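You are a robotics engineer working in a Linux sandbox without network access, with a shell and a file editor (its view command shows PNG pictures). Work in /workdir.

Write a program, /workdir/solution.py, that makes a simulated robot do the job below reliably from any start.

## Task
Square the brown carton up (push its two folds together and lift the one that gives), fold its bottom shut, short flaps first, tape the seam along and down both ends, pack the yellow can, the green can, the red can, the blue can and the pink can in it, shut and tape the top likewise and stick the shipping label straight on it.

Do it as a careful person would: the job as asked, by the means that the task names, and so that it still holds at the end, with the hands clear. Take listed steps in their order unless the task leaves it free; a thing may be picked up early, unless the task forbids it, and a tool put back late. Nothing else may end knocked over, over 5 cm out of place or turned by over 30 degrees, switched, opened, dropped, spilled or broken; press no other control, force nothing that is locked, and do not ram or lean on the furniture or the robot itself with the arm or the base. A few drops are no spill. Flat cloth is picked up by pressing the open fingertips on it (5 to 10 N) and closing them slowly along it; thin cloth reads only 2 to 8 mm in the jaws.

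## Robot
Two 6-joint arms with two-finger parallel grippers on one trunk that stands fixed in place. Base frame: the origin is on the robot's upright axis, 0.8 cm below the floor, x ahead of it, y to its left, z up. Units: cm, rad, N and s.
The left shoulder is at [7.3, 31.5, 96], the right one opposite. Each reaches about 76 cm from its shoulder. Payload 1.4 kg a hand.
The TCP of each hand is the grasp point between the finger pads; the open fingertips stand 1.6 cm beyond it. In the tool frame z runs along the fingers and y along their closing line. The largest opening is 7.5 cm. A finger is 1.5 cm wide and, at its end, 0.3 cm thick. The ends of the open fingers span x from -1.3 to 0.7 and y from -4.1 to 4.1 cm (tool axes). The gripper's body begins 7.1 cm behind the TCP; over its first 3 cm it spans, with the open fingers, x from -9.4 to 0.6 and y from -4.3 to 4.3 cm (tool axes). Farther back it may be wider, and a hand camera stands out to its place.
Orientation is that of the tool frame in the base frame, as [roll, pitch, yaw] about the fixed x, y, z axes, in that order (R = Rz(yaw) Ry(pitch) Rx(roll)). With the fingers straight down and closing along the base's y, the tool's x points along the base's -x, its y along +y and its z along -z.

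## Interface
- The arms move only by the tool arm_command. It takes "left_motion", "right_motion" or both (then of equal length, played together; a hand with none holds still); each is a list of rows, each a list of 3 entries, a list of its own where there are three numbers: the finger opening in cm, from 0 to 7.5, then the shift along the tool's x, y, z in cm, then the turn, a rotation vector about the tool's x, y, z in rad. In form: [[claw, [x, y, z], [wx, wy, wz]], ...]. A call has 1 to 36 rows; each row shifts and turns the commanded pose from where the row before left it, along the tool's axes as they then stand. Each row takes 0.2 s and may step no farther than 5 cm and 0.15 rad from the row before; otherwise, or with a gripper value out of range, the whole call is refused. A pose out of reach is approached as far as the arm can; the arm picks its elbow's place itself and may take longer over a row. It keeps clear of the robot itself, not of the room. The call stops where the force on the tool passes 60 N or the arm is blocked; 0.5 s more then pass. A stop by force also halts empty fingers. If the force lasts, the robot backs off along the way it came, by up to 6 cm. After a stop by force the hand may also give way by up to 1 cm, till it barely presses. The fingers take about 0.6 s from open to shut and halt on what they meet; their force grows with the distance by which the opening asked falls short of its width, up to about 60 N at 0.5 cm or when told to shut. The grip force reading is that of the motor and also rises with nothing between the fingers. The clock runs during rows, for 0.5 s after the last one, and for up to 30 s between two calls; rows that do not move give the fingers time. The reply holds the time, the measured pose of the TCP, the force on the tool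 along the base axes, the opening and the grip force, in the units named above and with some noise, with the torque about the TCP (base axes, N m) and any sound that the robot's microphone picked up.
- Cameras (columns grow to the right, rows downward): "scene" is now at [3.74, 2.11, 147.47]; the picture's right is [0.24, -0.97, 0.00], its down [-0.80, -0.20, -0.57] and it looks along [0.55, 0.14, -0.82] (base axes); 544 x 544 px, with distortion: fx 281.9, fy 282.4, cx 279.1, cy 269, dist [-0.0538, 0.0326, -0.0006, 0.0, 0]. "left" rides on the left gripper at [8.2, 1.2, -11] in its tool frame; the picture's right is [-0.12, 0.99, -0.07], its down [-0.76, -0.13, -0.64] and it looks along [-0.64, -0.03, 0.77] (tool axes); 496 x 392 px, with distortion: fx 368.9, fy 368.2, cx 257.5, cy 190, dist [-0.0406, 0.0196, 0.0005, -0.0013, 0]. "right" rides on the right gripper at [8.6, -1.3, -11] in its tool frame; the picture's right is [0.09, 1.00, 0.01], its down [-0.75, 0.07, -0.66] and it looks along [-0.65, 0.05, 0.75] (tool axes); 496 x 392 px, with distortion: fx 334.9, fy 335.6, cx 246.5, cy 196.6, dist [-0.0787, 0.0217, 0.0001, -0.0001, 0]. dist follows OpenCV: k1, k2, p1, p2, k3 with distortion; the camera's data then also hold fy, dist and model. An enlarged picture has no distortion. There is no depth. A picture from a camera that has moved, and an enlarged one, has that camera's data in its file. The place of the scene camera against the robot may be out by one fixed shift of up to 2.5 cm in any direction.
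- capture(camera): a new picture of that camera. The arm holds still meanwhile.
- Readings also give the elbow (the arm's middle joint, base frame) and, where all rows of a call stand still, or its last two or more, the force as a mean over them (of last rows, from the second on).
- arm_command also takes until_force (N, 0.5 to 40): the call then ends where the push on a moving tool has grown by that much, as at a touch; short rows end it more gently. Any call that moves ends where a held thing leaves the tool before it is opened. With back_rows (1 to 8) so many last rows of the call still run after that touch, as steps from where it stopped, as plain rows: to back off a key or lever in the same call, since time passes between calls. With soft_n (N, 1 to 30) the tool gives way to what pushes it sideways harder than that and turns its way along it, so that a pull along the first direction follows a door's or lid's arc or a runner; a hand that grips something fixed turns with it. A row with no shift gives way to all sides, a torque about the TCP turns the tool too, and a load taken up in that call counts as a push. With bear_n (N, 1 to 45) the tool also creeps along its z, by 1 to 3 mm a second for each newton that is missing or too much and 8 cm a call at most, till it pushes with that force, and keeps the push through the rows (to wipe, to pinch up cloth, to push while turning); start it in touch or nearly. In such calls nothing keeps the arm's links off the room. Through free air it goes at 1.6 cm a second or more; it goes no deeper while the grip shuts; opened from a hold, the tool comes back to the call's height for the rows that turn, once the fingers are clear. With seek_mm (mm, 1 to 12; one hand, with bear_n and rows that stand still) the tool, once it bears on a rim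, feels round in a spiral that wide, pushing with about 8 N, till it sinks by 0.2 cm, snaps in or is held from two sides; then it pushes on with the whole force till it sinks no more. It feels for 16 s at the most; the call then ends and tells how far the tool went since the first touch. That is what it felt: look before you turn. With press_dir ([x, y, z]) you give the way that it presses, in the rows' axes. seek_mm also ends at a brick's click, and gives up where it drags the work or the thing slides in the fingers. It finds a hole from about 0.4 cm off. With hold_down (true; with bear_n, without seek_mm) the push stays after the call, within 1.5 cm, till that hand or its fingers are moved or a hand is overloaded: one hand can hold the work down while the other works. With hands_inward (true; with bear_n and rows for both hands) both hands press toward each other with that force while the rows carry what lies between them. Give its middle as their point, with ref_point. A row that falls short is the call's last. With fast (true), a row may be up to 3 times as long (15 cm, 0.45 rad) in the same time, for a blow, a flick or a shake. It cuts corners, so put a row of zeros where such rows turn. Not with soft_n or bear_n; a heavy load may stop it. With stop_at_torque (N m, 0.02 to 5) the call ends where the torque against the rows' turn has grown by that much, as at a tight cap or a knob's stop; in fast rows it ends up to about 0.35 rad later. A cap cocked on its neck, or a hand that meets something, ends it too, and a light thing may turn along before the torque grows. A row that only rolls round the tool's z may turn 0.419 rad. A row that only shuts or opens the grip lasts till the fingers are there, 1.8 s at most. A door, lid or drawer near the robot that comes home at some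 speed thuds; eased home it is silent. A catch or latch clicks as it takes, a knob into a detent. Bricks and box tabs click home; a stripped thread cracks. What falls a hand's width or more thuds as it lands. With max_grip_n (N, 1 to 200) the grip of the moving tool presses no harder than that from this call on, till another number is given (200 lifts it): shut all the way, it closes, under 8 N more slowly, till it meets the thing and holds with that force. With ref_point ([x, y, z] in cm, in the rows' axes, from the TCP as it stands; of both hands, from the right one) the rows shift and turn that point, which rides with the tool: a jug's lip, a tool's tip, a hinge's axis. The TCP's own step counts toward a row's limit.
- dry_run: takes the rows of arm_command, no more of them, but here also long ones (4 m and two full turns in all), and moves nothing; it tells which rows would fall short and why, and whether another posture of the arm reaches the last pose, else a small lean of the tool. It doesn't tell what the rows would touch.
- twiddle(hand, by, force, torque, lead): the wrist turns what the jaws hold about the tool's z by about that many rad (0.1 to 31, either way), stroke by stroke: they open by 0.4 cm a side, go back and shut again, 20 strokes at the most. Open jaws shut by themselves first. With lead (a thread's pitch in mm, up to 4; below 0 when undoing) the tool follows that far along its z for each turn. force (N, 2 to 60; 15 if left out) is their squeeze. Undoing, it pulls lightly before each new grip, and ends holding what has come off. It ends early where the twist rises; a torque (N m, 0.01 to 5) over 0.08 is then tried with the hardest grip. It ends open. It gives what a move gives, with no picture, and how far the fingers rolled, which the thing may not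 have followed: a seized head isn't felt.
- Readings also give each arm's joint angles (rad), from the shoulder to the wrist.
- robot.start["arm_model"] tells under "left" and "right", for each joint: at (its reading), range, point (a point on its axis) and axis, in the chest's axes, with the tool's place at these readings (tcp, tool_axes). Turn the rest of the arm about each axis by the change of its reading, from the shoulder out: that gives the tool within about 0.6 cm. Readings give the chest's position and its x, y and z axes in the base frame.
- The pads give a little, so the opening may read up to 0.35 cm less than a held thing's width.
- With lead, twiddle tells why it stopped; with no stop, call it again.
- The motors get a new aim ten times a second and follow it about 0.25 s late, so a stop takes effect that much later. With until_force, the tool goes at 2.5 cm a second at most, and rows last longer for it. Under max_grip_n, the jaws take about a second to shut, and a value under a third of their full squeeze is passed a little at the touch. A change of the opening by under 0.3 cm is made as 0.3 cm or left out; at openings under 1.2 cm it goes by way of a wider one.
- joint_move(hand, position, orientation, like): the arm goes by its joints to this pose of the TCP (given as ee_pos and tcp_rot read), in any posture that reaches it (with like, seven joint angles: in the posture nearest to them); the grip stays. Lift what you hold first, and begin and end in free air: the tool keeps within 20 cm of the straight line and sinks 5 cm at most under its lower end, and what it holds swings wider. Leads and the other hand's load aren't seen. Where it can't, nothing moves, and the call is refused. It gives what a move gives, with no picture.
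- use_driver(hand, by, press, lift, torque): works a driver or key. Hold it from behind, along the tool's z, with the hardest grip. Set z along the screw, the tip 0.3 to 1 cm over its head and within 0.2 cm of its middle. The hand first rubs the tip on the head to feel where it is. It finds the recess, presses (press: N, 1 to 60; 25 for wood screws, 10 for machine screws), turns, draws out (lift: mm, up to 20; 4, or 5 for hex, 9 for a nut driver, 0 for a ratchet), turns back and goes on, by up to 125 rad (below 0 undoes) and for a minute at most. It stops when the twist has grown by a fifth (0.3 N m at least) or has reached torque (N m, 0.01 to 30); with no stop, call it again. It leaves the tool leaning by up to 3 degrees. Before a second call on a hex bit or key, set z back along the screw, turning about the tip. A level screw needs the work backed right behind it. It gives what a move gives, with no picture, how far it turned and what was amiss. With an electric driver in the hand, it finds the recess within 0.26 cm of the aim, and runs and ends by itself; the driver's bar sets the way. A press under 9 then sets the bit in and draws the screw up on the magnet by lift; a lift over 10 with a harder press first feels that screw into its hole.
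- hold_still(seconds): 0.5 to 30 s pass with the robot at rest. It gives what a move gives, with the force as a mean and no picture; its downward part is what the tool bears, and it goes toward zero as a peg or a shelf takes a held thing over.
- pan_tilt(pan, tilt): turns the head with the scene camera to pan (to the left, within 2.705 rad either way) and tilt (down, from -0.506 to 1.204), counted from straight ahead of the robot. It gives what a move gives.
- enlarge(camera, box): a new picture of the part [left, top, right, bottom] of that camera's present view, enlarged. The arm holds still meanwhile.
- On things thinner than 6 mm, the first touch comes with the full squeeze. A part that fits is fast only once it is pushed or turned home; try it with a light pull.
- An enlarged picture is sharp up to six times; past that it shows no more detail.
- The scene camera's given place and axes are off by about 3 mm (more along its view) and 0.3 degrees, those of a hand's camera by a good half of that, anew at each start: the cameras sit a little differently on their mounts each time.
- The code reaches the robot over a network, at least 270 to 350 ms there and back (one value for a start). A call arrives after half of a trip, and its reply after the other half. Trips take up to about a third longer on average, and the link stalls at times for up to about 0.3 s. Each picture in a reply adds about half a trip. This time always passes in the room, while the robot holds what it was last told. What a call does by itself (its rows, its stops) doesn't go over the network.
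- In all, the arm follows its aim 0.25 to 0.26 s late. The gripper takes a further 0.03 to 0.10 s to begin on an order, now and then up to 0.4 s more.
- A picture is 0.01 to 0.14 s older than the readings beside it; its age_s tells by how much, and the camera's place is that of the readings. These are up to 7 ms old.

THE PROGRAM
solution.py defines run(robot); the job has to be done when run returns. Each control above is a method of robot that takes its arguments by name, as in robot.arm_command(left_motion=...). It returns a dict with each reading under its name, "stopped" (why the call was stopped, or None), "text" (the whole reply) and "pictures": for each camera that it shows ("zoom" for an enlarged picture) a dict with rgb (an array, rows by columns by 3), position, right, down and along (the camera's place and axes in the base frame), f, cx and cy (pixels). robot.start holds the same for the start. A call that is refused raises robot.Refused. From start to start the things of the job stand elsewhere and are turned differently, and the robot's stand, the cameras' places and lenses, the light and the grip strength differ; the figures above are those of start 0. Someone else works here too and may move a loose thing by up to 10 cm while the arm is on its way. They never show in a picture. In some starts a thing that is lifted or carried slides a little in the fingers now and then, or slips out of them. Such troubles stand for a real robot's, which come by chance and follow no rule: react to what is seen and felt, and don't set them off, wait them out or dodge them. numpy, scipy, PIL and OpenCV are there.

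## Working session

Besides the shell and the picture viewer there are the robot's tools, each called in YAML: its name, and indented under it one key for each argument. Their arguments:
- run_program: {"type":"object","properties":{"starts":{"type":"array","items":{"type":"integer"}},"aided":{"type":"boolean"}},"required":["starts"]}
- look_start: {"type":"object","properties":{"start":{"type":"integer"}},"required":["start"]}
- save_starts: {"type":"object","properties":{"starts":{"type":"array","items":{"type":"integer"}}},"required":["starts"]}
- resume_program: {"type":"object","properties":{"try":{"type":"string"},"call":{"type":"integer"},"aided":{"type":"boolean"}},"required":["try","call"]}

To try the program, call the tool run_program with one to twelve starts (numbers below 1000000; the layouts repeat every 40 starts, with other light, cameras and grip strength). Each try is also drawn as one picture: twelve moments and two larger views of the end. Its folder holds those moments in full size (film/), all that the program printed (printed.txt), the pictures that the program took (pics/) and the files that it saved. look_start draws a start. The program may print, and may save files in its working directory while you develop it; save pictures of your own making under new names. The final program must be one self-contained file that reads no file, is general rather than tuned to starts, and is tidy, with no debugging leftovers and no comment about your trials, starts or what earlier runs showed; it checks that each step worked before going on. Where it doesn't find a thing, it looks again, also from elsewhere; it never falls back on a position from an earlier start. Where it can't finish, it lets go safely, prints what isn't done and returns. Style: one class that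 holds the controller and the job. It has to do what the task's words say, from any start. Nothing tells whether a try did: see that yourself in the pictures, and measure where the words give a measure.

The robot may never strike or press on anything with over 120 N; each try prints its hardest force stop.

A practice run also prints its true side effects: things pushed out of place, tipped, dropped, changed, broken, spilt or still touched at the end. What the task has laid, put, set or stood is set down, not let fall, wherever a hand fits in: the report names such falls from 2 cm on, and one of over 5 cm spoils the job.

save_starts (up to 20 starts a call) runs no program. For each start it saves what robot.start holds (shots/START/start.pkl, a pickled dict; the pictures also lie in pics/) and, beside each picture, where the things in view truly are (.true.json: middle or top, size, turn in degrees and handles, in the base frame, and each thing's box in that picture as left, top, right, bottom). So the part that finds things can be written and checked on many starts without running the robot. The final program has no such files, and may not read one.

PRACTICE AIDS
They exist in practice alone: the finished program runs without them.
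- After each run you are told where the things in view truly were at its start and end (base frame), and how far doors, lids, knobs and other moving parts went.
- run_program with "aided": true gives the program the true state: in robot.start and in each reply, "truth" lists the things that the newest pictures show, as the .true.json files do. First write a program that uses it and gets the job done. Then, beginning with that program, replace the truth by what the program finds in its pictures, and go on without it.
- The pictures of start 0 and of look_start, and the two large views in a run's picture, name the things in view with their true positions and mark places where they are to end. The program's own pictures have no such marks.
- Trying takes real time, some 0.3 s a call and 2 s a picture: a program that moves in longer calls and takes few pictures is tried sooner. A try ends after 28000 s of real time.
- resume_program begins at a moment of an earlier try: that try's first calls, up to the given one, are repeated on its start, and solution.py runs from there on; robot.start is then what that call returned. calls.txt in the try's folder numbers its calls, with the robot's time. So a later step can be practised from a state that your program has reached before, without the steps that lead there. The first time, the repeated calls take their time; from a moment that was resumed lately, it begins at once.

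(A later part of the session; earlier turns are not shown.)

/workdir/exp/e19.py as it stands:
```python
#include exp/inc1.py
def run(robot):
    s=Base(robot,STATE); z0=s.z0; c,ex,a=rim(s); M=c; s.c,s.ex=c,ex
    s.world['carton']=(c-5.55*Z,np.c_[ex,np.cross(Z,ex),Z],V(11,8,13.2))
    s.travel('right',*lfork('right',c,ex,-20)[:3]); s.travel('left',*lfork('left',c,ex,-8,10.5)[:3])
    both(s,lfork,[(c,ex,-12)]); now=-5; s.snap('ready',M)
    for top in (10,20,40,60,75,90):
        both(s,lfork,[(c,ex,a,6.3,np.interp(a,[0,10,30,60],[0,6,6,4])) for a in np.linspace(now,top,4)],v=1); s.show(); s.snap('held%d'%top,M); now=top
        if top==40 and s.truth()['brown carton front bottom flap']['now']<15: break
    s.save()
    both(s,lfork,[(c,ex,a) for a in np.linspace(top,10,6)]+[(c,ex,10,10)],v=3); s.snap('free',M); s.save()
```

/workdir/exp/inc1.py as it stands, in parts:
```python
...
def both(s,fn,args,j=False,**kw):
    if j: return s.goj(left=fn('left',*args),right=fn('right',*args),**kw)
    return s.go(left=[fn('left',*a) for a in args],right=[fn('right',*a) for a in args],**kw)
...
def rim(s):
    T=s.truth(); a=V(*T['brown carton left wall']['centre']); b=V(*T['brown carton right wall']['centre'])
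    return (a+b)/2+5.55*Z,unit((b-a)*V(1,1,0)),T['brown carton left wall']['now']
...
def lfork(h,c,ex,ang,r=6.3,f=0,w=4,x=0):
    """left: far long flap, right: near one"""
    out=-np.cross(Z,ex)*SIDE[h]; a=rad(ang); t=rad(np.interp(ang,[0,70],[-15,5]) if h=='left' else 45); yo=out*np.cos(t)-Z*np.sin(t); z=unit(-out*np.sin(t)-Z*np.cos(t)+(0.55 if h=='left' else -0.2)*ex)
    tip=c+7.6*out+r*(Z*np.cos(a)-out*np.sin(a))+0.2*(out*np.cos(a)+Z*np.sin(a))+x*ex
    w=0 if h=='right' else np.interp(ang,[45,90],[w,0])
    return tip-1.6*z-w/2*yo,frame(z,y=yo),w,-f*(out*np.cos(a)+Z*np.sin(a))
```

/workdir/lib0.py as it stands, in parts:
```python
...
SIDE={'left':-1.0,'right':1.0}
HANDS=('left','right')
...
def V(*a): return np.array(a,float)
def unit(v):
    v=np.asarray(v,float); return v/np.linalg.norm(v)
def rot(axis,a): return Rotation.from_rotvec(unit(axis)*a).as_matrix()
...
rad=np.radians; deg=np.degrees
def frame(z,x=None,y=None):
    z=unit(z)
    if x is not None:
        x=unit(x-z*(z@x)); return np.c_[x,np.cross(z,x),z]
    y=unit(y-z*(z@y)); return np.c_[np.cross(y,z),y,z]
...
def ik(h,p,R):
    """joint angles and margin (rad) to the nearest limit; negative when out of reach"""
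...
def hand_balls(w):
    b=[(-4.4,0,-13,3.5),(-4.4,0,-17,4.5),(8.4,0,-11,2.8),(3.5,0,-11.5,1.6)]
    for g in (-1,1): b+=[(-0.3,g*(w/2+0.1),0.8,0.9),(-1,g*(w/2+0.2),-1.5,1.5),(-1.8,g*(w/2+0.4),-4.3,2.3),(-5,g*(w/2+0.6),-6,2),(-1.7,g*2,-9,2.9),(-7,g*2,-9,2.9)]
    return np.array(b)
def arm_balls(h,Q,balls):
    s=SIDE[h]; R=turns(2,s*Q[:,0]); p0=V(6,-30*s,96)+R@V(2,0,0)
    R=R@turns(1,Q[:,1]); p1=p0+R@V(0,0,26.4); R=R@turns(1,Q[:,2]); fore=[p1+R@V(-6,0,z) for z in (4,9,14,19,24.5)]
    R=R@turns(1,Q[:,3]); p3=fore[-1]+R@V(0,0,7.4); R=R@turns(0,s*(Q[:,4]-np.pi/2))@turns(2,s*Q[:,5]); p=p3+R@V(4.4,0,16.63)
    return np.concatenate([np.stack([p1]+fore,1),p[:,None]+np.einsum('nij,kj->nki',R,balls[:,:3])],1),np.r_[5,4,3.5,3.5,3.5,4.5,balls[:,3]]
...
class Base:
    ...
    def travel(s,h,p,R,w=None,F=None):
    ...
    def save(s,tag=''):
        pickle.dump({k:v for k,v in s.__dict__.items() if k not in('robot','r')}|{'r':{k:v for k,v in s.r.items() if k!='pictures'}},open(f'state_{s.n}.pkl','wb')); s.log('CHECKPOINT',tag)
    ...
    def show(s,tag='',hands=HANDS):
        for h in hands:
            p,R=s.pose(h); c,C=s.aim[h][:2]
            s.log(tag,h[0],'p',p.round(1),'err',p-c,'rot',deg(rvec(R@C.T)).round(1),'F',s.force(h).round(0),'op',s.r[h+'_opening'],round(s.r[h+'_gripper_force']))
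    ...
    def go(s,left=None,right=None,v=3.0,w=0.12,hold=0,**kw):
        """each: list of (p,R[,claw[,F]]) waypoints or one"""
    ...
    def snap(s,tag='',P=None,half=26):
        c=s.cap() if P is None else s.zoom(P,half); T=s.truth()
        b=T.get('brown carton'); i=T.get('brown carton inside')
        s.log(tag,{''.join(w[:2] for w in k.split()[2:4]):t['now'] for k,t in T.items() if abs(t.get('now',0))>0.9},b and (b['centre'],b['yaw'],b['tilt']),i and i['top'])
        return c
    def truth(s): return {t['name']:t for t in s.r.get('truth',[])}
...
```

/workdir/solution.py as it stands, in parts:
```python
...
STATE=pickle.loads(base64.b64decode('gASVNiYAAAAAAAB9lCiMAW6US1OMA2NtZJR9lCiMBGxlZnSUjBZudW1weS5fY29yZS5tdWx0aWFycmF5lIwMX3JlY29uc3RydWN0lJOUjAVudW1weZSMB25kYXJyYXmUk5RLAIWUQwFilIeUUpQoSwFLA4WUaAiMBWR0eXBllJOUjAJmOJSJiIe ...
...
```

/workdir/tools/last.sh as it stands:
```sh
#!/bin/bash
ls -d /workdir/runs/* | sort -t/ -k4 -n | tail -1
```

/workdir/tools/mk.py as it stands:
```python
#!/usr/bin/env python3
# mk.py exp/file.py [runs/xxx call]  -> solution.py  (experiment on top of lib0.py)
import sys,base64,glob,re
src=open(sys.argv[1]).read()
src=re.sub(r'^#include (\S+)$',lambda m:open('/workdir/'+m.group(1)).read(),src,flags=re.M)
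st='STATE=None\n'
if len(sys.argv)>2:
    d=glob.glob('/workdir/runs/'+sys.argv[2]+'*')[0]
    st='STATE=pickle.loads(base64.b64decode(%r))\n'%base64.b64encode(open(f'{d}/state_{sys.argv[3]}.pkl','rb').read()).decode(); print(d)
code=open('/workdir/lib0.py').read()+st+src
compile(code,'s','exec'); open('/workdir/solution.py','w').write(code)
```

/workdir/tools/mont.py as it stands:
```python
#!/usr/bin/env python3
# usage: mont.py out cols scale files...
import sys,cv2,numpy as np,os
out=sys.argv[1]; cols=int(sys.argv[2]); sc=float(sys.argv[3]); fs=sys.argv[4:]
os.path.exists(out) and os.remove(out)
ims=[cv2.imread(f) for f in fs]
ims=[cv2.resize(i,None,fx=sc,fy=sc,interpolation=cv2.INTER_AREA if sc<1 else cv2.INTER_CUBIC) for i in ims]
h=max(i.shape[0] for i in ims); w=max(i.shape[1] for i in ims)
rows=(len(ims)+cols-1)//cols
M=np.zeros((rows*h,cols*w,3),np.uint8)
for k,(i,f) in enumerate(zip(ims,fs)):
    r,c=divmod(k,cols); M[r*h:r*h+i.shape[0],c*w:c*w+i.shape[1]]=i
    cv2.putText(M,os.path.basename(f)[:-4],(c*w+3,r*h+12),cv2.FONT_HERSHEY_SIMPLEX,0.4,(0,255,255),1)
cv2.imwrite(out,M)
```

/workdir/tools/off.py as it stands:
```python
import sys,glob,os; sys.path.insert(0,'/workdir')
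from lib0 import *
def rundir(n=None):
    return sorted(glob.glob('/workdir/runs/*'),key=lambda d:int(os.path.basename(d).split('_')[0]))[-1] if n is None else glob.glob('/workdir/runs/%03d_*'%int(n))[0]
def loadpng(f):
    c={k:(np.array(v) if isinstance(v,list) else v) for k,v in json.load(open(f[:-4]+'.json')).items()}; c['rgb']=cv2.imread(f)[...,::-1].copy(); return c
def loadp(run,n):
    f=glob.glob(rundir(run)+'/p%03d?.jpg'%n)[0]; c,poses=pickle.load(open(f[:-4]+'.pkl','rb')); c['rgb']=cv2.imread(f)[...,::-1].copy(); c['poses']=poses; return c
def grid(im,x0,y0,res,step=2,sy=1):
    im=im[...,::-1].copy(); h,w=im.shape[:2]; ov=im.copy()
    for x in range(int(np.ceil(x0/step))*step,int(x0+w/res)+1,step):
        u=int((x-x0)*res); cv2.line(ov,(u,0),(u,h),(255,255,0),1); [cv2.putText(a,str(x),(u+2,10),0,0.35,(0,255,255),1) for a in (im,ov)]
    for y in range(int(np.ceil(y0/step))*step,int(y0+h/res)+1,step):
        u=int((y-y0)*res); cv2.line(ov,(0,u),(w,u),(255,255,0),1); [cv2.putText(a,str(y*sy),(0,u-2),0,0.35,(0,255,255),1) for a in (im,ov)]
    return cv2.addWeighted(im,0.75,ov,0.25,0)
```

```bash
cd /workdir && d=$(tools/last.sh); cat $d/log.txt
```

```text
[85] slow release {'lebo': 63.8, 'ribo': 66.0, 'babo': 1.5, 'lewa': 87.8, 'riwa': 87.8, 'bawa': 92.2} ([31.3, 0.8, 86.6], -96.0, 90) [38.9, 0.0, 91.5]
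[87] held {'ribo': 118.6, 'lebo': 121.0, 'lewa': 87.8, 'riwa': 87.8, 'bawa': 92.2, 'babo': 1.5} ([31.3, 0.8, 86.6], -96.0, 90) [38.9, 0.1, 91.5]
[89] again {'lebo': 67.9, 'ribo': 72.0, 'babo': 1.5, 'lewa': 87.7, 'riwa': 87.7, 'bawa': 92.3} ([31.3, 1.0, 86.6], -96.0, 90) [38.9, 0.2, 91.5]
[91] held {'ribo': 119.4, 'lebo': 122.4, 'lewa': 87.6, 'riwa': 87.6, 'bawa': 92.4, 'babo': 1.5} ([31.3, 0.9, 86.6], -96.0, 90) [38.9, 0.1, 91.5]
[93] again {'lebo': 70.2, 'ribo': 73.5, 'babo': 1.5, 'lewa': 87.7, 'riwa': 87.7, 'bawa': 92.3} ([31.4, 1.0, 86.6], -96.0, 90) [39.0, 0.2, 91.5]
[95] held {'ribo': 118.9, 'lebo': 121.7, 'lewa': 87.6, 'riwa': 87.6, 'bawa': 92.4, 'babo': 1.5} ([31.5, 1.0, 86.6], -96.0, 90) [39.1, 0.1, 91.5]
[97] again {'lebo': 71.3, 'ribo': 76.7, 'babo': 1.5, 'lewa': 87.7, 'riwa': 87.7, 'bawa': 92.3} ([31.6, 1.0, 86.6], -97.0, 90) [39.2, 0.1, 91.5]
[99] held {'ribo': 118.8, 'lebo': 120.5, 'riwa': 87.6, 'lewa': 87.6, 'bawa': 92.4, 'babo': 1.5} ([31.6, 1.0, 86.6], -97.0, 90) [39.2, 0.1, 91.5]
[102] 30 s {'lebo': 71.7, 'ribo': 77.0, 'babo': 1.5, 'riwa': 87.6, 'lewa': 87.6, 'bawa': 92.4} ([31.8, 1.2, 86.6], -97.0, 90) [39.4, 0.2, 91.5]
[104] held {'ribo': 133.9, 'lebo': 125.1, 'riwa': 87.0, 'lewa': 87.0, 'bawa': 93.0, 'babo': 1.5} ([31.8, 1.3, 86.6], -98.0, 90) [39.4, 0.3, 91.5]
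[104]  l p [38.9  5.3 90.3] err [-0.04 -0.31  0.48] rot [-0.7  0.8 -0.2] F [ 2. -3.  8.] op 0.0 41
[104]  r p [37.7 -6.1 89.8] err [-0.21 -0.07 -0.08] rot [0.  0.5 0. ] F [2. 2. 5.] op 0.0 41
[106] deeper {'lebo': 73.4, 'ribo': 87.1, 'riwa': 87.4, 'babo': 1.5, 'lewa': 87.4, 'bawa': 92.6} ([32.0, 1.4, 86.6], -98.0, 90) [39.6, 0.3, 91.5]
[108] held {'ribo': 142.2, 'lebo': 123.7, 'riwa': 86.9, 'lewa': 86.9, 'bawa': 93.1, 'babo': 1.6} ([32.2, 1.7, 86.6], -99.0, 90) [39.8, 0.5, 91.5]
[108]  l p [39.   5.4 90.3] err [-0.05 -1.28  1.67] rot [-2.7  0.4  0.2] F [ 4. -8. 13.] op 0.0 41
[108]  r p [37.7 -6.5 89.1] err [-0.04  0.57  0.49] rot [1.2 0.1 0.2] F [5. 6. 6.] op 0.0 42
[110] deeper {'lebo': 74.0, 'ribo': 87.1, 'babo': 1.6, 'riwa': 87.4, 'lewa': 87.4, 'bawa': 92.6} ([32.4, 1.5, 86.6], -100.0, 90) [39.9, 0.1, 91.5]
[110] CHECKPOINT 
```

```bash
cd /workdir && python3 - <<'EOF'
s=open('exp/e19.py').read()
s=s.replace("s=Base(robot,STATE); z0=s.z0; c,ex,a=rim(s);","s=Base(robot,STATE); z0=s.z0; both(s,fork,[(s.c,s.ex,0,10,0,0)]); s.snap('',s.c); c,ex,a=rim(s);")
s=s.replace("if top==40 and s.truth()['brown carton front bottom flap']['now']<15: break","if top==40 and s.truth()['brown carton back bottom flap']['now']<15: return")
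open('exp/e19.py','w').write(s)
EOF
python3 tools/mk.py exp/e19.py 037 110
```

```text
/workdir/runs/037_start18
```

resume_program:
  try: "037_start18"
  call: 102
  aided: true

```text
start 18: the program ran to its end; ended at 218 s after 13 calls; force stops 0; side effects: order box back bottom is still touched; order box front bottom is still touched; picture: runs/038_start18/film.png
truly, at the start (base frame, cm): brown carton middle [42.5, 0.7, 73.6], turned -96.0 degrees; yellow can middle [58.5, 15.8, 77.7], turned 12.0 degrees; brown carton inside top [37.6, 1.2, 81.3], turned -96.0 degrees; green can middle [29.7, 30.5, 77.7], turned 168.0 degrees; red can middle [50.8, 28.5, 77.7], turned -164.0 degrees; blue can middle [43.2, 36.8, 77.7], turned 90.0 degrees; pink can middle [58.2, 24.2, 77.7], turned -165.0 degrees; shipping label middle [49.8, -45.8, 80.9], turned -96.0 degrees; red tape gun middle [33.6, -42.0, 76.3], turned -100.0 degrees; label feeder middle [52.3, -46.0, 77.2], turned -96.0 degrees; brown carton right bottom flap middle [31.7, -16.3, 73.9], turned to -0.0 degrees (shut 90.0, open 0.0); brown carton right wall middle [40.7, -17.2, 73.9], turned to 2.0 degrees (shut 90.0, open 0.0); brown carton back bottom flap middle [31.6, -13.2, 74.5], turned to 0.0 degrees (shut 90.0, open 0.0); brown carton back wall middle [41.0, -14.2, 74.5], turned to 178.0 degrees (shut 90.0, open 0.0); brown carton right top flap middle [49.6, -18.1, 73.9], turned to -0.0 degrees (shut 90.0, open 0.0); brown carton back top flap middle [50.3, -15.2, 74.5], turned to 0.0 degrees (shut 90.0, open 0.0)
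truly, at the end (base frame, cm): brown carton middle [33.2, 0.7, 86.6], turned -96.0 degrees; yellow can middle [60.0, 16.8, 77.7], turned 11.0 degrees; brown carton inside top [40.9, -0.1, 91.5], turned -96.0 degrees; green can middle [29.7, 30.5, 77.7], turned 168.0 degrees; red can middle [50.8, 28.5, 77.7], turned -164.0 degrees; blue can middle [43.2, 36.8, 77.7], turned 90.0 degrees; pink can middle [58.2, 24.2, 77.7], turned -165.0 degrees; shipping label middle [49.8, -45.8, 80.9], turned -96.0 degrees; brown carton front bottom flap middle [33.7, 0.7, 95.9], turned to 7.4 degrees (shut 90.0, open 0.0); brown carton back bottom flap middle [47.8, -1.0, 95.9], turned to 10.5 degrees (shut 90.0, open 0.0); brown carton left bottom flap middle [41.6, 6.9, 92.9], turned to 72.2 degrees (shut 90.0, open 0.0); brown carton right bottom flap middle [40.1, -7.1, 92.6], turned to 77.2 degrees (shut 90.0, open 0.0); brown carton back wall middle [48.5, -1.1, 86.6], turned to 90.5 degrees (shut 90.0, open 0.0); brown carton left wall middle [42.0, 10.5, 86.6], turned to 89.4 degrees (shut 90.0, open 0.0); brown carton right wall middle [39.7, -10.8, 86.6], turned to 89.5 degrees (shut 90.0, open 0.0); brown carton front top flap middle [33.1, 0.8, 77.2], turned to -1.6 degrees (shut 90.0, open 0.0)
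truly, parts that move: brown carton right bottom flap turns from 90 (shut) to 0 (open) degrees: -0 at the start, -0 to 119.5 on the way, 77.2 at the end; brown carton right wall turns from 90 (shut) to 0 (open) degrees: 2 at the start, 2 to 89.5 on the way, 89.5 at the end; brown carton back bottom flap turns from 90 (shut) to 0 (open) degrees: 0 at the start, 0 to 10.5 on the way, 10.5 at the end; brown carton back wall turns from 90 (shut) to 0 (open) degrees: 178 at the start, 90.5 to 178 on the way, 90.5 at the end; brown carton right top flap turns from 90 (shut) to 0 (open) degrees: -0 at the start, -0 to -0 on the way, 0 at the end; brown carton back top flap turns from 90 (shut) to 0 (open) degrees: 0 at the start, 0 to 0.3 on the way, 0.3 at the end; brown carton left bottom flap turns from 90 (shut) to 0 (open) degrees: 120.1 at the start, 63.8 to 122.4 on the way, 72.2 at the end; brown carton left wall turns from 90 (shut) to 0 (open) degrees: 87.5 at the start, 87.5 to 89.5 on the way, 89.4 at the end
```

```bash
cd /workdir && d=$(tools/last.sh); cat $d/log.txt; python3 tools/mont.py /tmp/m.png 4 0.55 $(ls $d/p*z.jpg | tail -4)
```

```text
[112]  {'lebo': 71.7, 'ribo': 77.0, 'babo': 1.5, 'lewa': 87.6, 'riwa': 87.6, 'bawa': 92.4} ([31.8, 1.2, 86.6], -97.0, 90) [39.4, 0.2, 91.5]
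[117] ready {'babo': 1.5, 'lebo': 71.7, 'bawa': 92.4, 'ribo': 77.0, 'lewa': 87.6, 'riwa': 87.6} ([31.8, 1.2, 86.6], -97.0, 90) [39.4, 0.2, 91.5]
[118]  l p [43.7  0.2 99.3] err [-0.19  0.13 -0.01] rot [0.4 0.8 0.6] F [ 9. -3. -0.] op 4.06 3
[118]  r p [31.2  0.5 99.6] err [-0.35 -0.12  0.06] rot [-0.4 -0.  -0.3] F [-10.  -5.   1.] op 0.0 41
[119] held10 {'frbo': 7.3, 'babo': 10.2, 'lebo': 71.8, 'ribo': 77.1, 'bawa': 90.5, 'lewa': 89.4, 'riwa': 89.4} ([32.3, 0.9, 86.6], -97.0, 89) [39.8, -0.1, 91.7]
[120]  l p [44.1  0.3 99.3] err [1.26 0.1  0.07] rot [ 0.1 -2.   1. ] F [ 2.  4. -3.] op 4.09 4
[120]  r p [31.8  0.4 99.3] err [-0.84  0.01  0.03] rot [-0.5  0.9  0.5] F [-12.  -3.   4.] op 0.0 41
[121] held20 {'frbo': 7.5, 'babo': 10.3, 'lebo': 72.0, 'ribo': 77.1, 'bawa': 90.5, 'lewa': 89.5, 'riwa': 89.5, 'frto': -1.3} ([32.8, 0.8, 86.6], -96.0, 89) [40.3, 0.0, 91.7]
[122]  l p [44.7  0.2 98.9] err [ 3.64 -0.26  0.51] rot [-0.6 -7.5  1.7] F [11. -1.  4.] op 4.09 5
[122]  r p [32.2  0.5 96.7] err [-2.33  0.28 -1.51] rot [-1.3  4.9  2.5] F [-13.   1.   4.] op 0.0 40
[123] held40 {'frbo': 7.4, 'babo': 10.5, 'lebo': 72.2, 'ribo': 77.2, 'bawa': 90.5, 'lewa': 89.4, 'riwa': 89.5, 'frto': -1.6} ([33.2, 0.7, 86.6], -96.0, 90) [40.9, -0.1, 91.5]
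```

```bash
cd /workdir
cat >> exp/inc1.py <<'EOF'
def jaw(h,c,ex,lam,u,z,w,gam=20,x=7.3,F=0*Z,outer=False,cam=-1):
    """(u,z): place of the inner (or outer) fingertip from the far hinge"""
    ey=np.cross(Z,ex); out=ex*SIDE[h]; l=rad(lam); g=rad(gam); d=-ey*np.sin(l)+Z*np.cos(l); yo=ey*np.cos(l)+Z*np.sin(l); zz=-d*np.cos(g)-out*np.sin(g)
    return c+x*out+(7.6-u)*ey+z*Z+(-w/2 if outer else w/2)*yo-1.6*zz,frame(zz,x=cam*out),w,F
EOF
cat > /tmp/t.py <<'EOF'
import sys; sys.path.insert(0,'/workdir/tools')
from off import *
exec(open('/workdir/exp/inc1.py').read())
ex=rot(Z,rad(-95))@X
for cz in (92.1,85):
 c=V(38.9,0,cz)
 for cam in (-1,1):
  for a in ((45,2,3,7.5),(50,2,0,1.5),(10,6,2,4)):
    Q={}
    for h in HANDS:
      p,R,w,F=jaw(h,c,ex,*a,cam=cam); q,m=ik(h,p,R); Q[h]=arm_balls(h,q[None],hand_balls(w)); print(h[0],q,round(m,2),end=' ')
    print(cz,cam,a,(np.linalg.norm(Q['left'][0][0][:,None]-Q['right'][0][0],axis=-1)-Q['left'][1][:,None]-Q['right'][1]).min().round(1))
EOF
python3 /tmp/t.py
```

```text
l [0.37 0.1  2.05 0.15 1.42 1.77] 0.29 r [0.42 0.   2.16 0.14 1.59 1.92] 0.14 92.1 -1 (45, 2, 3, 7.5) 1.8
l [ 0.39  0.11  2.34 -0.23  1.46  1.77] 0.29 r [ 0.47  0.02  2.44 -0.23  1.66  1.92] 0.14 92.1 -1 (50, 2, 0, 1.5) 1.8
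l [0.34 0.33 1.64 0.92 1.28 1.83] 0.23 r [0.37 0.21 1.8  0.82 1.33 2.03] 0.03 92.1 -1 (10, 6, 2, 4) 1.8
l [ 0.61  0.12  1.94  0.23  1.61 -1.21] 0.85 r [ 0.66  0.1   1.97  0.25  1.77 -1.06] 1.0 92.1 1 (45, 2, 3, 7.5) 2.9
l [ 0.66  0.11  2.24 -0.13  1.68 -1.21] 0.81 r [ 0.73  0.1   2.25 -0.1   1.87 -1.06] 0.81 92.1 1 (50, 2, 0, 1.5) 2.9
l [ 0.55  0.4   1.43  1.    1.33 -1.11] 0.53 r [ 0.57  0.33  1.52  0.93  1.4  -0.92] 0.6 92.1 1 (10, 6, 2, 4) 2.9
l [ 0.37  0.24  2.21 -0.14  1.42  1.77] 0.29 r [ 0.42  0.15  2.33 -0.18  1.59  1.92] 0.14 85 -1 (45, 2, 3, 7.5) 1.8
l [ 0.39  0.34  2.44 -0.56  1.46  1.77] 0.29 r [ 0.47  0.28  2.54 -0.59  1.66  1.92] 0.14 85 -1 (50, 2, 0, 1.5) 1.8
l [0.34 0.41 1.82 0.65 1.28 1.83] 0.23 r [0.37 0.3  1.98 0.55 1.33 2.03] 0.03 85 -1 (10, 6, 2, 4) 1.8
l [ 0.61  0.23  2.12 -0.05  1.61 -1.21] 0.85 r [ 0.66  0.2   2.15 -0.04  1.77 -1.06] 0.9 85 1 (45, 2, 3, 7.5) 2.9
l [ 0.66  0.31  2.36 -0.45  1.68 -1.21] 0.69 r [ 0.73  0.3   2.37 -0.41  1.87 -1.06] 0.69 85 1 (50, 2, 0, 1.5) 2.9
l [ 0.55  0.44  1.65  0.73  1.33 -1.11] 0.8 r [ 0.57  0.38  1.74  0.67  1.4  -0.92] 0.87 85 1 (10, 6, 2, 4) 2.9
```

```bash
cd /workdir && sed -i 's/outer=False,cam=-1/outer=False,cam=1/' exp/inc1.py && cat > exp/e21.py <<'EOF'
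#include exp/inc1.py
def run(robot):
    s=Base(robot,STATE); z0=s.z0; c,ex,a=rim(s); M=c; s.c,s.ex=c,ex; ey=np.cross(Z,ex)
    s.world['carton']=(c-5.55*Z,np.c_[ex,ey,Z],V(11,8,13.2))
    for h in HANDS: s.travel(h,*jaw(h,c,ex,35,3,9,7.5))
    both(s,jaw,[(c,ex,35,1.5,3,7.5),(c,ex,35,1.5,-0.3,7.5,20,7.3,-4*Z)],v=1.5); s.show(); s.snap('pressed',M)
    for lam,w in ((40,5),(45,3.5),(50,2)):
        both(s,jaw,[(c,ex,lam,1.5,-0.3,w,20,7.3,-6*Z)],w=0.03); s.show(); s.snap('w%.1f'%w,M)
    s.save()
    def A(lam,b,r,w,f=2):
        b=rad(b); return (c,ex,lam,r*np.sin(b)-0.3*np.cos(b),r*np.cos(b)+0.3*np.sin(b),w,20,7.3,-f*(ey*np.cos(b)+Z*np.sin(b))*V(0,0,1),True)
    both(s,jaw,[A(50,50,5.5,2)],v=1); s.show(); s.snap('slid',M)
    both(s,jaw,[A(35,52,5.5,3),A(20,55,5.5,4),A(5,60,5.5,5)],v=1); s.show(); s.snap('upright',M)
    both(s,jaw,[A(0,75,5.5,5),A(0,90,5.5,5,3)],v=1); s.show(); s.snap('flat',M); s.save()
    both(s,jaw,[A(0,60,5.5,5,0),A(0,20,5.5,5,0),A(10,20,10,5,0)],v=1); s.snap('free',M); s.save()
EOF
python3 tools/mk.py exp/e21.py 035 85
```

```text
/workdir/runs/035_start18
```

resume_program:
  try: "035_start18"
  call: 85
  aided: true

```text
start 18: the program ran to its end; ended at 162 s after 18 calls; force stops 0; side effects: order box back bottom is still touched; order box left bottom is still touched; picture: runs/039_start18/film.png
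truly, at the start (base frame, cm): brown carton middle [42.5, 0.7, 73.6], turned -96.0 degrees; yellow can middle [58.5, 15.8, 77.7], turned 12.0 degrees; brown carton inside top [37.6, 1.2, 81.3], turned -96.0 degrees; green can middle [29.7, 30.5, 77.7], turned 168.0 degrees; red can middle [50.8, 28.5, 77.7], turned -164.0 degrees; blue can middle [43.2, 36.8, 77.7], turned 90.0 degrees; pink can middle [58.2, 24.2, 77.7], turned -165.0 degrees; shipping label middle [49.8, -45.8, 80.9], turned -96.0 degrees; red tape gun middle [33.6, -42.0, 76.3], turned -100.0 degrees; label feeder middle [52.3, -46.0, 77.2], turned -96.0 degrees; brown carton right bottom flap middle [31.7, -16.3, 73.9], turned to -0.0 degrees (shut 90.0, open 0.0); brown carton right wall middle [40.7, -17.2, 73.9], turned to 2.0 degrees (shut 90.0, open 0.0); brown carton back bottom flap middle [31.6, -13.2, 74.5], turned to 0.0 degrees (shut 90.0, open 0.0); brown carton back wall middle [41.0, -14.2, 74.5], turned to 178.0 degrees (shut 90.0, open 0.0); brown carton right top flap middle [49.6, -18.1, 73.9], turned to -0.0 degrees (shut 90.0, open 0.0); brown carton back top flap middle [50.3, -15.2, 74.5], turned to 0.0 degrees (shut 90.0, open 0.0)
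truly, at the end (base frame, cm): brown carton middle [24.9, 3.0, 92.0], turned -97.0 degrees; yellow can middle [60.0, 16.8, 77.7], turned 11.0 degrees; brown carton inside top [31.8, 1.6, 97.8], turned -97.0 degrees; green can middle [29.7, 30.5, 77.7], turned 168.0 degrees; red can middle [50.8, 28.5, 77.7], turned -164.0 degrees; blue can middle [43.2, 36.8, 77.7], turned 90.0 degrees; pink can middle [58.2, 24.2, 77.7], turned -165.0 degrees; shipping label middle [49.8, -45.8, 80.9], turned -96.0 degrees; brown carton back bottom flap middle [38.3, -0.2, 103.0], turned to 6.8 degrees (shut 90.0, open 0.0); brown carton left bottom flap middle [32.3, 8.1, 99.3], turned to 80.1 degrees (shut 90.0, open 0.0); brown carton right bottom flap middle [31.1, -5.5, 97.6], turned to 87.3 degrees (shut 90.0, open 0.0); brown carton back wall middle [40.0, 0.4, 93.8], turned to 92.5 degrees (shut 90.0, open 0.0); brown carton left wall middle [33.7, 12.3, 93.9], turned to 87.5 degrees (shut 90.0, open 0.0); brown carton right wall middle [31.2, -8.9, 92.0], turned to 87.5 degrees (shut 90.0, open 0.0); brown carton back top flap middle [41.2, 1.1, 84.5], turned to -0.9 degrees (shut 90.0, open 0.0); brown carton front bottom flap middle [23.7, 2.3, 101.3], turned to 0.2 degrees (shut 90.0, open 0.0)
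truly, parts that move: brown carton right bottom flap turns from 90 (shut) to 0 (open) degrees: -0 at the start, -0 to 110.7 on the way, 87.3 at the end; brown carton right wall turns from 90 (shut) to 0 (open) degrees: 2 at the start, 2 to 88 on the way, 87.5 at the end; brown carton back bottom flap turns from 90 (shut) to 0 (open) degrees: 0 at the start, 0 to 37.7 on the way, 6.8 at the end; brown carton back wall turns from 90 (shut) to 0 (open) degrees: 178 at the start, 92 to 178 on the way, 92.5 at the end; brown carton right top flap turns from 90 (shut) to 0 (open) degrees: -0 at the start, -0 to -0 on the way, 0 at the end; brown carton back top flap turns from 90 (shut) to 0 (open) degrees: 0 at the start, -1.3 to 0 on the way, -0.9 at the end; brown carton left bottom flap turns from 90 (shut) to 0 (open) degrees: 63.6 at the start, 63.6 to 104.1 on the way, 80.1 at the end; brown carton front bottom flap turns from 90 (shut) to 0 (open) degrees: 0.2 at the start, 0.2 to 0.2 on the way, 0.2 at the end
```

```bash
cd /workdir && d=$(tools/last.sh); cat $d/log.txt; python3 tools/mont.py /tmp/m.png 4 0.55 $(ls $d/p*z.jpg | tail -8)
```

```text
[88]  l p [47.7  6.6 95.2] err [-0.21 -0.12 -0.07] rot [ 0.   0.5 -0.4] F [-1. -2.  8.] op 7.47 0
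[88]  r p [46.1 -9.  95.2] err [-0.3  -0.03 -0.07] rot [0.3 0.4 0.1] F [-0.  2.  9.] op 7.46 0
[89] pressed {'babo': 1.5, 'ribo': 110.7, 'lebo': 104.1, 'riwa': 87.4, 'bawa': 92.6, 'lewa': 87.4} ([31.5, 0.7, 86.6], -95.0, 90) [39.2, 0.1, 91.5]
[90]  l p [46.6  6.6 94.8] err [-0.05 -0.21  0.17] rot [-0.5  0.1 -0.2] F [ 6. -3.  7.] op 4.96 0
[90]  r p [45.  -8.6 94.7] err [-0.17  0.23  0.09] rot [ 0.5 -0.   0.6] F [4. 2. 8.] op 4.95 0
[91] w5.0 {'ribo': 109.9, 'lebo': 100.1, 'babo': 14.2, 'riwa': 87.8, 'lewa': 87.8, 'bawa': 92.2} ([31.6, 0.8, 86.6], -96.0, 90) [39.2, 0.0, 91.5]
[92]  l p [46.1  6.6 94.7] err [ 0.26 -0.27  0.52] rot [-0.8 -0.5  0.1] F [ 4. -2.  7.] op 3.52 2
[92]  r p [44.6 -8.6 94.9] err [0.19 0.19 0.72] rot [ 0.5 -0.8  0.2] F [3. 1. 7.] op 3.46 0
[93] w3.5 {'ribo': 94.9, 'lebo': 88.9, 'babo': 21.9, 'riwa': 87.6, 'bawa': 92.4, 'lewa': 87.6} ([30.7, 1.2, 86.6], -97.0, 90) [38.3, 0.3, 91.5]
[94]  l p [45.4  6.7 94.2] err [ 0.23 -0.26  0.57] rot [-1.6 -0.1  0.6] F [ 3. -1.  7.] op 1.99 1
[94]  r p [43.8 -8.5 94. ] err [0.05 0.18 0.44] rot [ 0.3 -0.5  0.1] F [5. 3. 7.] op 1.93 0
[95] w2.0 {'lebo': 87.8, 'ribo': 103.1, 'babo': 37.7, 'riwa': 87.9, 'lewa': 87.9, 'bawa': 92.1} ([30.7, 1.1, 86.6], -97.0, 90) [38.3, 0.2, 91.5]
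[95] CHECKPOINT 
[96]  l p [40.9  7.1 95.4] err [-0.47 -0.23 -0.71] rot [-0.6  2.3 -0.6] F [ 5. -4. -0.] op 2.02 2
[96]  r p [39.3 -8.2 95.2] err [-0.65  0.1  -0.88] rot [-0.1  1.8  0.9] F [ 3.  3. -1.] op 1.96 0
[97] slid {'lebo': 86.6, 'ribo': 100.9, 'babo': 31.7, 'riwa': 87.7, 'lewa': 87.7, 'bawa': 92.3} ([26.4, 1.6, 86.6], -97.0, 86) [33.6, 0.7, 92.0]
[98]  l p [40.   7.8 95.6] err [ 0.    0.35 -0.8 ] rot [1.2 0.9 0.3] F [-10.   5.  -5.] op 4.96 0
[98]  r p [38.  -8.4 95.6] err [-0.56 -0.23 -0.83] rot [-1.2  1.9 -0.1] F [-8. -4. -5.] op 5.05 0
[99] upright {'babo': 8.6, 'ribo': 84.6, 'lebo': 80.3, 'bawa': 92.0, 'riwa': 88.0, 'lewa': 88.0, 'bato': -1.3} ([22.0, 3.1, 87.7], -98.0, 91) [29.7, 1.8, 92.5]
[100]  l p [39.6  7.4 94.1] err [ 0.31 -0.08  0.13] rot [ 0.2 -0.6 -0.2] F [ 7. -4.  6.] op 4.95 0
[100]  r p [37.4 -8.1 93.8] err [-0.37 -0.   -0.13] rot [-0.7  1.   0.2] F [5. 2. 9.] op 5.05 0
[101] flat {'babo': 7.1, 'ribo': 88.3, 'lebo': 82.0, 'bawa': 92.6, 'riwa': 87.4, 'lewa': 87.4} ([21.3, 3.0, 87.4], -99.0, 93) [29.1, 1.8, 91.9]
[101] CHECKPOINT 
[103] free {'babo': 6.8, 'lebo': 80.1, 'ribo': 87.3, 'bawa': 92.5, 'lewa': 87.5, 'riwa': 87.5} ([24.9, 3.0, 92.0], -97.0, 83) [31.8, 1.6, 97.9]
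[103] CHECKPOINT 
```

View /tmp/m.png

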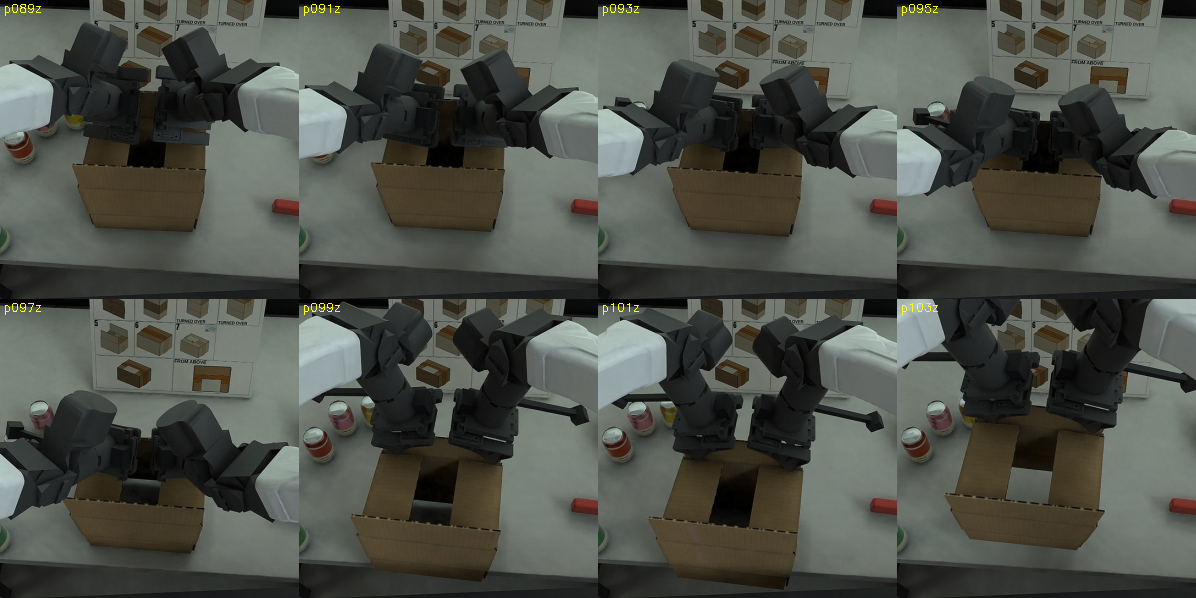

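```bash
cd /workdir && cat > exp/e22.py <<'EOF'
#include exp/inc1.py
def run(robot):
    s=Base(robot,STATE); z0=s.z0; c,ex=s.c,s.ex; M=c; ey=np.cross(Z,ex)
    both(s,jaw,[(c,ex,52,1.7,-0.3,1.0,20,7.3,-6*Z)],w=0.01); s.show(); s.snap('w1',M)
    both(s,jaw,[(c,ex,45,1.7,-0.2,3.5,20,7.3,-4*Z),(c,ex,30,1.7,0,6.5,20,7.3,-3*Z),(c,ex,25,2.5,2,7.5),(c,ex,25,3,9,7.5)],w=0.05); s.snap('free',M); s.save()
    c,ex,a=rim(s); s.c,s.ex=c,ex
    s.world['carton']=(c-5.55*Z,np.c_[ex,np.cross(Z,ex),Z],V(11,8,13.2))
    s.travel('right',*lfork('right',c,ex,-20)[:3]); s.travel('left',*lfork('left',c,ex,-8,10.5)[:3])
    both(s,lfork,[(c,ex,-12)]); now=-5; s.snap('ready',M)
    for top in (10,20,40,60,75,90):
        both(s,lfork,[(c,ex,a,6.3,np.interp(a,[0,10,30,60],[0,5,5,4])) for a in np.linspace(now,top,4)],v=1); s.show(); s.snap('held%d'%top,M); now=top
        if top==40 and s.truth()['brown carton back bottom flap']['now']<25: return
    s.save()
    both(s,lfork,[(c,ex,a) for a in np.linspace(top,10,6)]+[(c,ex,10,10)],v=3); s.snap('free',M); s.save()
EOF
python3 tools/mk.py exp/e22.py 039 95
```

```text
/workdir/runs/039_start18
```

resume_program:
  try: "039_start18"
  call: 95
  aided: true

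```text
start 18: the program ran to its end; ended at 173 s after 14 calls; force stops 0; side effects: order box back bottom is still touched; order box front bottom is still touched; picture: runs/040_start18/film.png
truly, at the start (base frame, cm): brown carton middle [42.5, 0.7, 73.6], turned -96.0 degrees; yellow can middle [58.5, 15.8, 77.7], turned 12.0 degrees; brown carton inside top [37.6, 1.2, 81.3], turned -96.0 degrees; green can middle [29.7, 30.5, 77.7], turned 168.0 degrees; red can middle [50.8, 28.5, 77.7], turned -164.0 degrees; blue can middle [43.2, 36.8, 77.7], turned 90.0 degrees; pink can middle [58.2, 24.2, 77.7], turned -165.0 degrees; shipping label middle [49.8, -45.8, 80.9], turned -96.0 degrees; red tape gun middle [33.6, -42.0, 76.3], turned -100.0 degrees; label feeder middle [52.3, -46.0, 77.2], turned -96.0 degrees; brown carton right bottom flap middle [31.7, -16.3, 73.9], turned to -0.0 degrees (shut 90.0, open 0.0); brown carton right wall middle [40.7, -17.2, 73.9], turned to 2.0 degrees (shut 90.0, open 0.0); brown carton back bottom flap middle [31.6, -13.2, 74.5], turned to 0.0 degrees (shut 90.0, open 0.0); brown carton back wall middle [41.0, -14.2, 74.5], turned to 178.0 degrees (shut 90.0, open 0.0); brown carton right top flap middle [49.6, -18.1, 73.9], turned to -0.0 degrees (shut 90.0, open 0.0); brown carton back top flap middle [50.3, -15.2, 74.5], turned to 0.0 degrees (shut 90.0, open 0.0)
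truly, at the end (base frame, cm): brown carton middle [32.3, 1.0, 86.6], turned -95.0 degrees; yellow can middle [60.0, 16.8, 77.7], turned 11.0 degrees; brown carton inside top [40.0, 0.3, 91.5], turned -95.0 degrees; green can middle [29.7, 30.5, 77.7], turned 168.0 degrees; red can middle [50.8, 28.5, 77.7], turned -164.0 degrees; blue can middle [43.2, 36.8, 77.7], turned 90.0 degrees; pink can middle [58.2, 24.2, 77.7], turned -165.0 degrees; shipping label middle [49.8, -45.8, 80.9], turned -96.0 degrees; brown carton front bottom flap middle [33.1, 0.9, 95.9], turned to 12.7 degrees (shut 90.0, open 0.0); brown carton back bottom flap middle [46.3, -0.4, 95.7], turned to 19.5 degrees (shut 90.0, open 0.0); brown carton right bottom flap middle [39.4, -6.6, 92.2], turned to 82.8 degrees (shut 90.0, open 0.0); brown carton left bottom flap middle [40.5, 7.2, 92.4], turned to 79.6 degrees (shut 90.0, open 0.0); brown carton back wall middle [47.6, -0.5, 86.6], turned to 90.6 degrees (shut 90.0, open 0.0); brown carton right wall middle [39.0, -10.4, 86.6], turned to 89.3 degrees (shut 90.0, open 0.0); brown carton left wall middle [40.9, 10.9, 86.6], turned to 89.3 degrees (shut 90.0, open 0.0); brown carton front top flap middle [32.0, 1.0, 77.2], turned to -4.1 degrees (shut 90.0, open 0.0)
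truly, parts that move: brown carton right bottom flap turns from 90 (shut) to 0 (open) degrees: -0 at the start, -0 to 110.7 on the way, 82.8 at the end; brown carton right wall turns from 90 (shut) to 0 (open) degrees: 2 at the start, 2 to 89.4 on the way, 89.3 at the end; brown carton back bottom flap turns from 90 (shut) to 0 (open) degrees: 0 at the start, 0 to 48.2 on the way, 19.5 at the end; brown carton back wall turns from 90 (shut) to 0 (open) degrees: 178 at the start, 90.6 to 178 on the way, 90.6 at the end; brown carton right top flap turns from 90 (shut) to 0 (open) degrees: -0 at the start, -0 to -0 on the way, 0 at the end; brown carton back top flap turns from 90 (shut) to 0 (open) degrees: 0 at the start, 0 to 0 on the way, 0 at the end; brown carton left bottom flap turns from 90 (shut) to 0 (open) degrees: 63.6 at the start, 63.6 to 104.1 on the way, 79.6 at the end; brown carton front bottom flap turns from 90 (shut) to 0 (open) degrees: 0.2 at the start, 0.2 to 12.7 on the way, 12.7 at the end
```

```bash
cd /workdir && d=$(tools/last.sh); cat $d/log.txt; python3 tools/mont.py /tmp/m.png 4 0.55 $(ls $d/p*z.jpg | tail -8)
```

```text
[96]  l p [44.8  6.7 93.7] err [ 0.2  -0.25  0.51] rot [-1.3 -0.3  0.2] F [ 6. -2.  6.] op 1.02 2
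[96]  r p [43.2 -8.5 93.6] err [0.04 0.14 0.41] rot [ 0.5 -0.8  0.1] F [4. 3. 7.] op 0.85 0
[97] w1 {'ribo': 103.3, 'lebo': 89.7, 'babo': 48.2, 'riwa': 87.4, 'lewa': 87.4, 'bawa': 92.6} ([30.5, 1.1, 86.6], -96.0, 90) [38.1, 0.3, 91.5]
[99] free {'babo': 15.3, 'lebo': 77.6, 'ribo': 81.5, 'riwa': 89.4, 'bawa': 90.6, 'lewa': 89.4} ([31.6, 1.5, 86.6], -98.0, 90) [39.2, 0.4, 91.5]
[99] CHECKPOINT 
[103] ready {'babo': 15.4, 'ribo': 81.5, 'lebo': 77.6, 'bawa': 90.6, 'riwa': 89.4, 'lewa': 89.4} ([30.9, 1.2, 86.6], -98.0, 90) [38.5, 0.2, 91.5]
[104]  l p [ 45.6  -0.  100.8] err [ 1.95 -0.49  1.45] rot [-1.9 -5.1  0.4] F [ 0.  5. -4.] op 3.89 0
[104]  r p [30.2  1.1 99. ] err [-1.12 -0.11 -0.45] rot [-1.5  0.9  0.5] F [-12.  -1.   2.] op 0.0 38
[105] held10 {'frbo': 11.0, 'babo': 16.4, 'ribo': 81.7, 'lebo': 77.9, 'bawa': 90.6, 'riwa': 89.4, 'lewa': 89.4} ([30.8, 1.1, 86.6], -97.0, 89) [38.4, 0.2, 91.6]
[106]  l p [ 46.    0.2 100.6] err [ 3.39 -0.36  1.41] rot [-1.9 -8.   1.1] F [ 8. -0. -0.] op 3.89 0
[106]  r p [30.9  1.  99. ] err [-1.51  0.03 -0.25] rot [-1.5  1.7  1.3] F [-12.   1.   6.] op 0.0 38
[107] held20 {'frbo': 11.8, 'babo': 17.5, 'ribo': 82.1, 'lebo': 78.6, 'bawa': 90.6, 'riwa': 89.4, 'lewa': 89.4, 'frto': -1.4} ([31.3, 1.1, 86.6], -95.0, 90) [38.9, 0.3, 91.5]
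[108]  l p [ 46.8   0.3 100.4] err [ 5.9  -0.6   2.04] rot [ -2.5 -13.4   1.9] F [ 6.  3. -0.] op 3.85 0
[108]  r p [31.8  1.2 97.7] err [-2.52  0.44 -0.51] rot [-0.8  3.6  2.7] F [-18.  -2.   6.] op 0.0 38
[109] held40 {'frbo': 12.7, 'babo': 19.2, 'ribo': 82.7, 'lebo': 79.4, 'bawa': 90.6, 'riwa': 89.4, 'lewa': 89.3, 'frto': -4.1} ([32.3, 1.0, 86.6], -95.0, 90) [39.9, 0.3, 91.5]
```

```bash
cd /workdir
cat >> exp/inc1.py <<'EOF'
def near(c,ex,ang,t,r=6.0,f=0,x=-6,g=0.35):
    ey=np.cross(Z,ex); a=rad(ang); t=rad(t); z=unit(ey*np.sin(t)-Z*np.cos(t)-g*ex); n=-ey*np.cos(a)+Z*np.sin(a)
    return c-7.6*ey+r*(Z*np.cos(a)+ey*np.sin(a))+0.3*n+x*ex-1.6*z,frame(z,x=ex),0,-f*n
def far(c,ex,lam,b,r,w,f=2,x=7.3,gam=20):
    b=rad(b); return jaw('left',c,ex,lam,r*np.sin(b)-0.3*np.cos(b),r*np.cos(b)+0.3*np.sin(b),w,gam,x,-f*(np.cross(Z,ex)*np.cos(b)+Z*np.sin(b)),True)
def clear(L,R):
    Q=[arm_balls(h,ik(h,t[0],t[1])[0][None],hand_balls(t[2])) for h,t in zip(HANDS,(L,R))]
    return (np.linalg.norm(Q[0][0][0][:,None]-Q[1][0][0],axis=-1)-Q[0][1][:,None]-Q[1][1]).min().round(1),[round(float(ik(h,t[0],t[1])[1]),2) for h,t in zip(HANDS,(L,R))]
EOF
cat > /tmp/t.py <<'EOF'
import sys; sys.path.insert(0,'/workdir/tools')
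from off import *
exec(open('/workdir/exp/inc1.py').read())
ex=rot(Z,rad(-95))@X
for cz in (92.1,85):
 c=V(38.9,0,cz)
 for t in (70,80,90):
  print(cz,t,[clear(L,near(c,ex,0,t)) for L in (jaw('left',c,ex,52,1.7,-0.3,1),far(c,ex,45,42,3,2),far(c,ex,40,38,5.5,3),far(c,ex,20,45,5.5,4),far(c,ex,0,90,5.5,0))])
 print([clear(far(c,ex,0,90,5,0),near(c,ex,a,t)) for a,t in ((30,70),(60,55),(90,45))])
EOF
python3 /tmp/t.py
```

```text
92.1 70 [(np.float64(0.0), [0.77, 0.54]), (np.float64(1.0), [0.88, 0.54]), (np.float64(2.3), [0.92, 0.54]), (np.float64(3.6), [0.76, 0.54]), (np.float64(6.6), [0.38, 0.54])]
92.1 80 [(np.float64(0.5), [0.77, 0.44]), (np.float64(1.1), [0.88, 0.44]), (np.float64(2.5), [0.92, 0.44]), (np.float64(3.7), [0.76, 0.44]), (np.float64(6.7), [0.38, 0.44])]
92.1 90 [(np.float64(0.5), [0.77, 0.33]), (np.float64(1.2), [0.88, 0.33]), (np.float64(2.6), [0.92, 0.33]), (np.float64(3.8), [0.76, 0.33]), (np.float64(6.8), [0.38, 0.33])]
[(np.float64(4.8), [0.37, 0.61]), (np.float64(3.0), [0.37, 0.86]), (np.float64(3.0), [0.37, 1.03])]
85 70 [(np.float64(0.0), [0.67, 0.54]), (np.float64(1.0), [0.75, 0.54]), (np.float64(2.3), [0.8, 0.54]), (np.float64(3.6), [0.98, 0.54]), (np.float64(6.6), [0.64, 0.54])]
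85 80 [(np.float64(0.5), [0.67, 0.44]), (np.float64(1.1), [0.75, 0.44]), (np.float64(2.5), [0.8, 0.44]), (np.float64(3.7), [0.98, 0.44]), (np.float64(6.7), [0.64, 0.44])]
85 90 [(np.float64(0.5), [0.67, 0.09]), (np.float64(1.2), [0.75, 0.09]), (np.float64(2.6), [0.8, 0.09]), (np.float64(3.8), [0.98, 0.09]), (np.float64(6.8), [0.64, 0.09])]
[(np.float64(4.8), [0.63, 0.61]), (np.float64(3.0), [0.63, 0.86]), (np.float64(3.0), [0.63, 1.03])]
```

```bash
cd /workdir && cat > exp/e23.py <<'EOF'
#include exp/inc1.py
def run(robot):
    s=Base(robot,STATE); z0=s.z0; c,ex=s.c,s.ex; M=c; ey=np.cross(Z,ex); L,R=HANDS
    s.go(right=[jaw(R,*a) for a in [(c,ex,45,1.7,-0.2,3.5,20,7.3,-4*Z),(c,ex,48,2.5,1,3.5),(c,ex,48,9,7,3.5),(c,ex,48,10,12,3.5,20,10)]],v=1.5); s.show(); s.snap('right out',M)
    s.world['carton']=(c-5.55*Z,np.c_[ex,np.cross(Z,ex),Z],V(11,8,13.2)); c,ex,a=rim(s); s.c,s.ex=c,ex; ey=np.cross(Z,ex)
    s.travel(R,*near(c,ex,-35,75,5.5,x=0)[:3]); s.go(right=[near(c,ex,-20,75,4.8),near(c,ex,0,75,4.5)],v=1.5); s.show(); s.snap('backed',M); s.save()
    s.go(left=[far(c,ex,45,35,3.5,3),far(c,ex,40,35,5.5,3.5)],right=near(c,ex,0,75,4.5,2),v=0.7); s.show(); s.snap('slid',M)
    s.go(left=[far(c,ex,15,40,5.5,4.5)],v=1); s.show(); s.snap('upright',M)
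    s.go(left=[far(c,ex,5,60,5.5,4.5),far(c,ex,0,75,5.5,4,3),far(c,ex,0,90,5.5,0,5)],right=near(c,ex,0,75,4.5,0),v=0.7); s.show(); s.snap('flat',M)
    s.go(left=far(c,ex,0,90,5.5,0,14),right=[near(c,ex,-15,75,4.5),near(c,ex,-10,70,6.3)],v=1); s.show(); s.snap('anchor',M); s.save(); now=-5
    for top in (20,45,70,90):
        s.go(right=[near(c,ex,a,np.interp(a,[20,90],[70,45]),6.3,np.interp(a,[0,10,30,60],[0,6,6,4])) for a in np.linspace(now,top,4)],v=1); s.show(); s.snap('held%d'%top,M); now=top
    s.save()
    s.go(right=[near(c,ex,a,45,6.3) for a in np.linspace(top,10,6)],v=2); s.snap('near free',M)
    s.go(left=[far(c,ex,0,a,5.5,0,0) for a in np.linspace(top,10,6)],v=2); s.snap('free',M); s.save()
EOF
python3 tools/mk.py exp/e23.py 039 95
```

```text
/workdir/runs/039_start18
```

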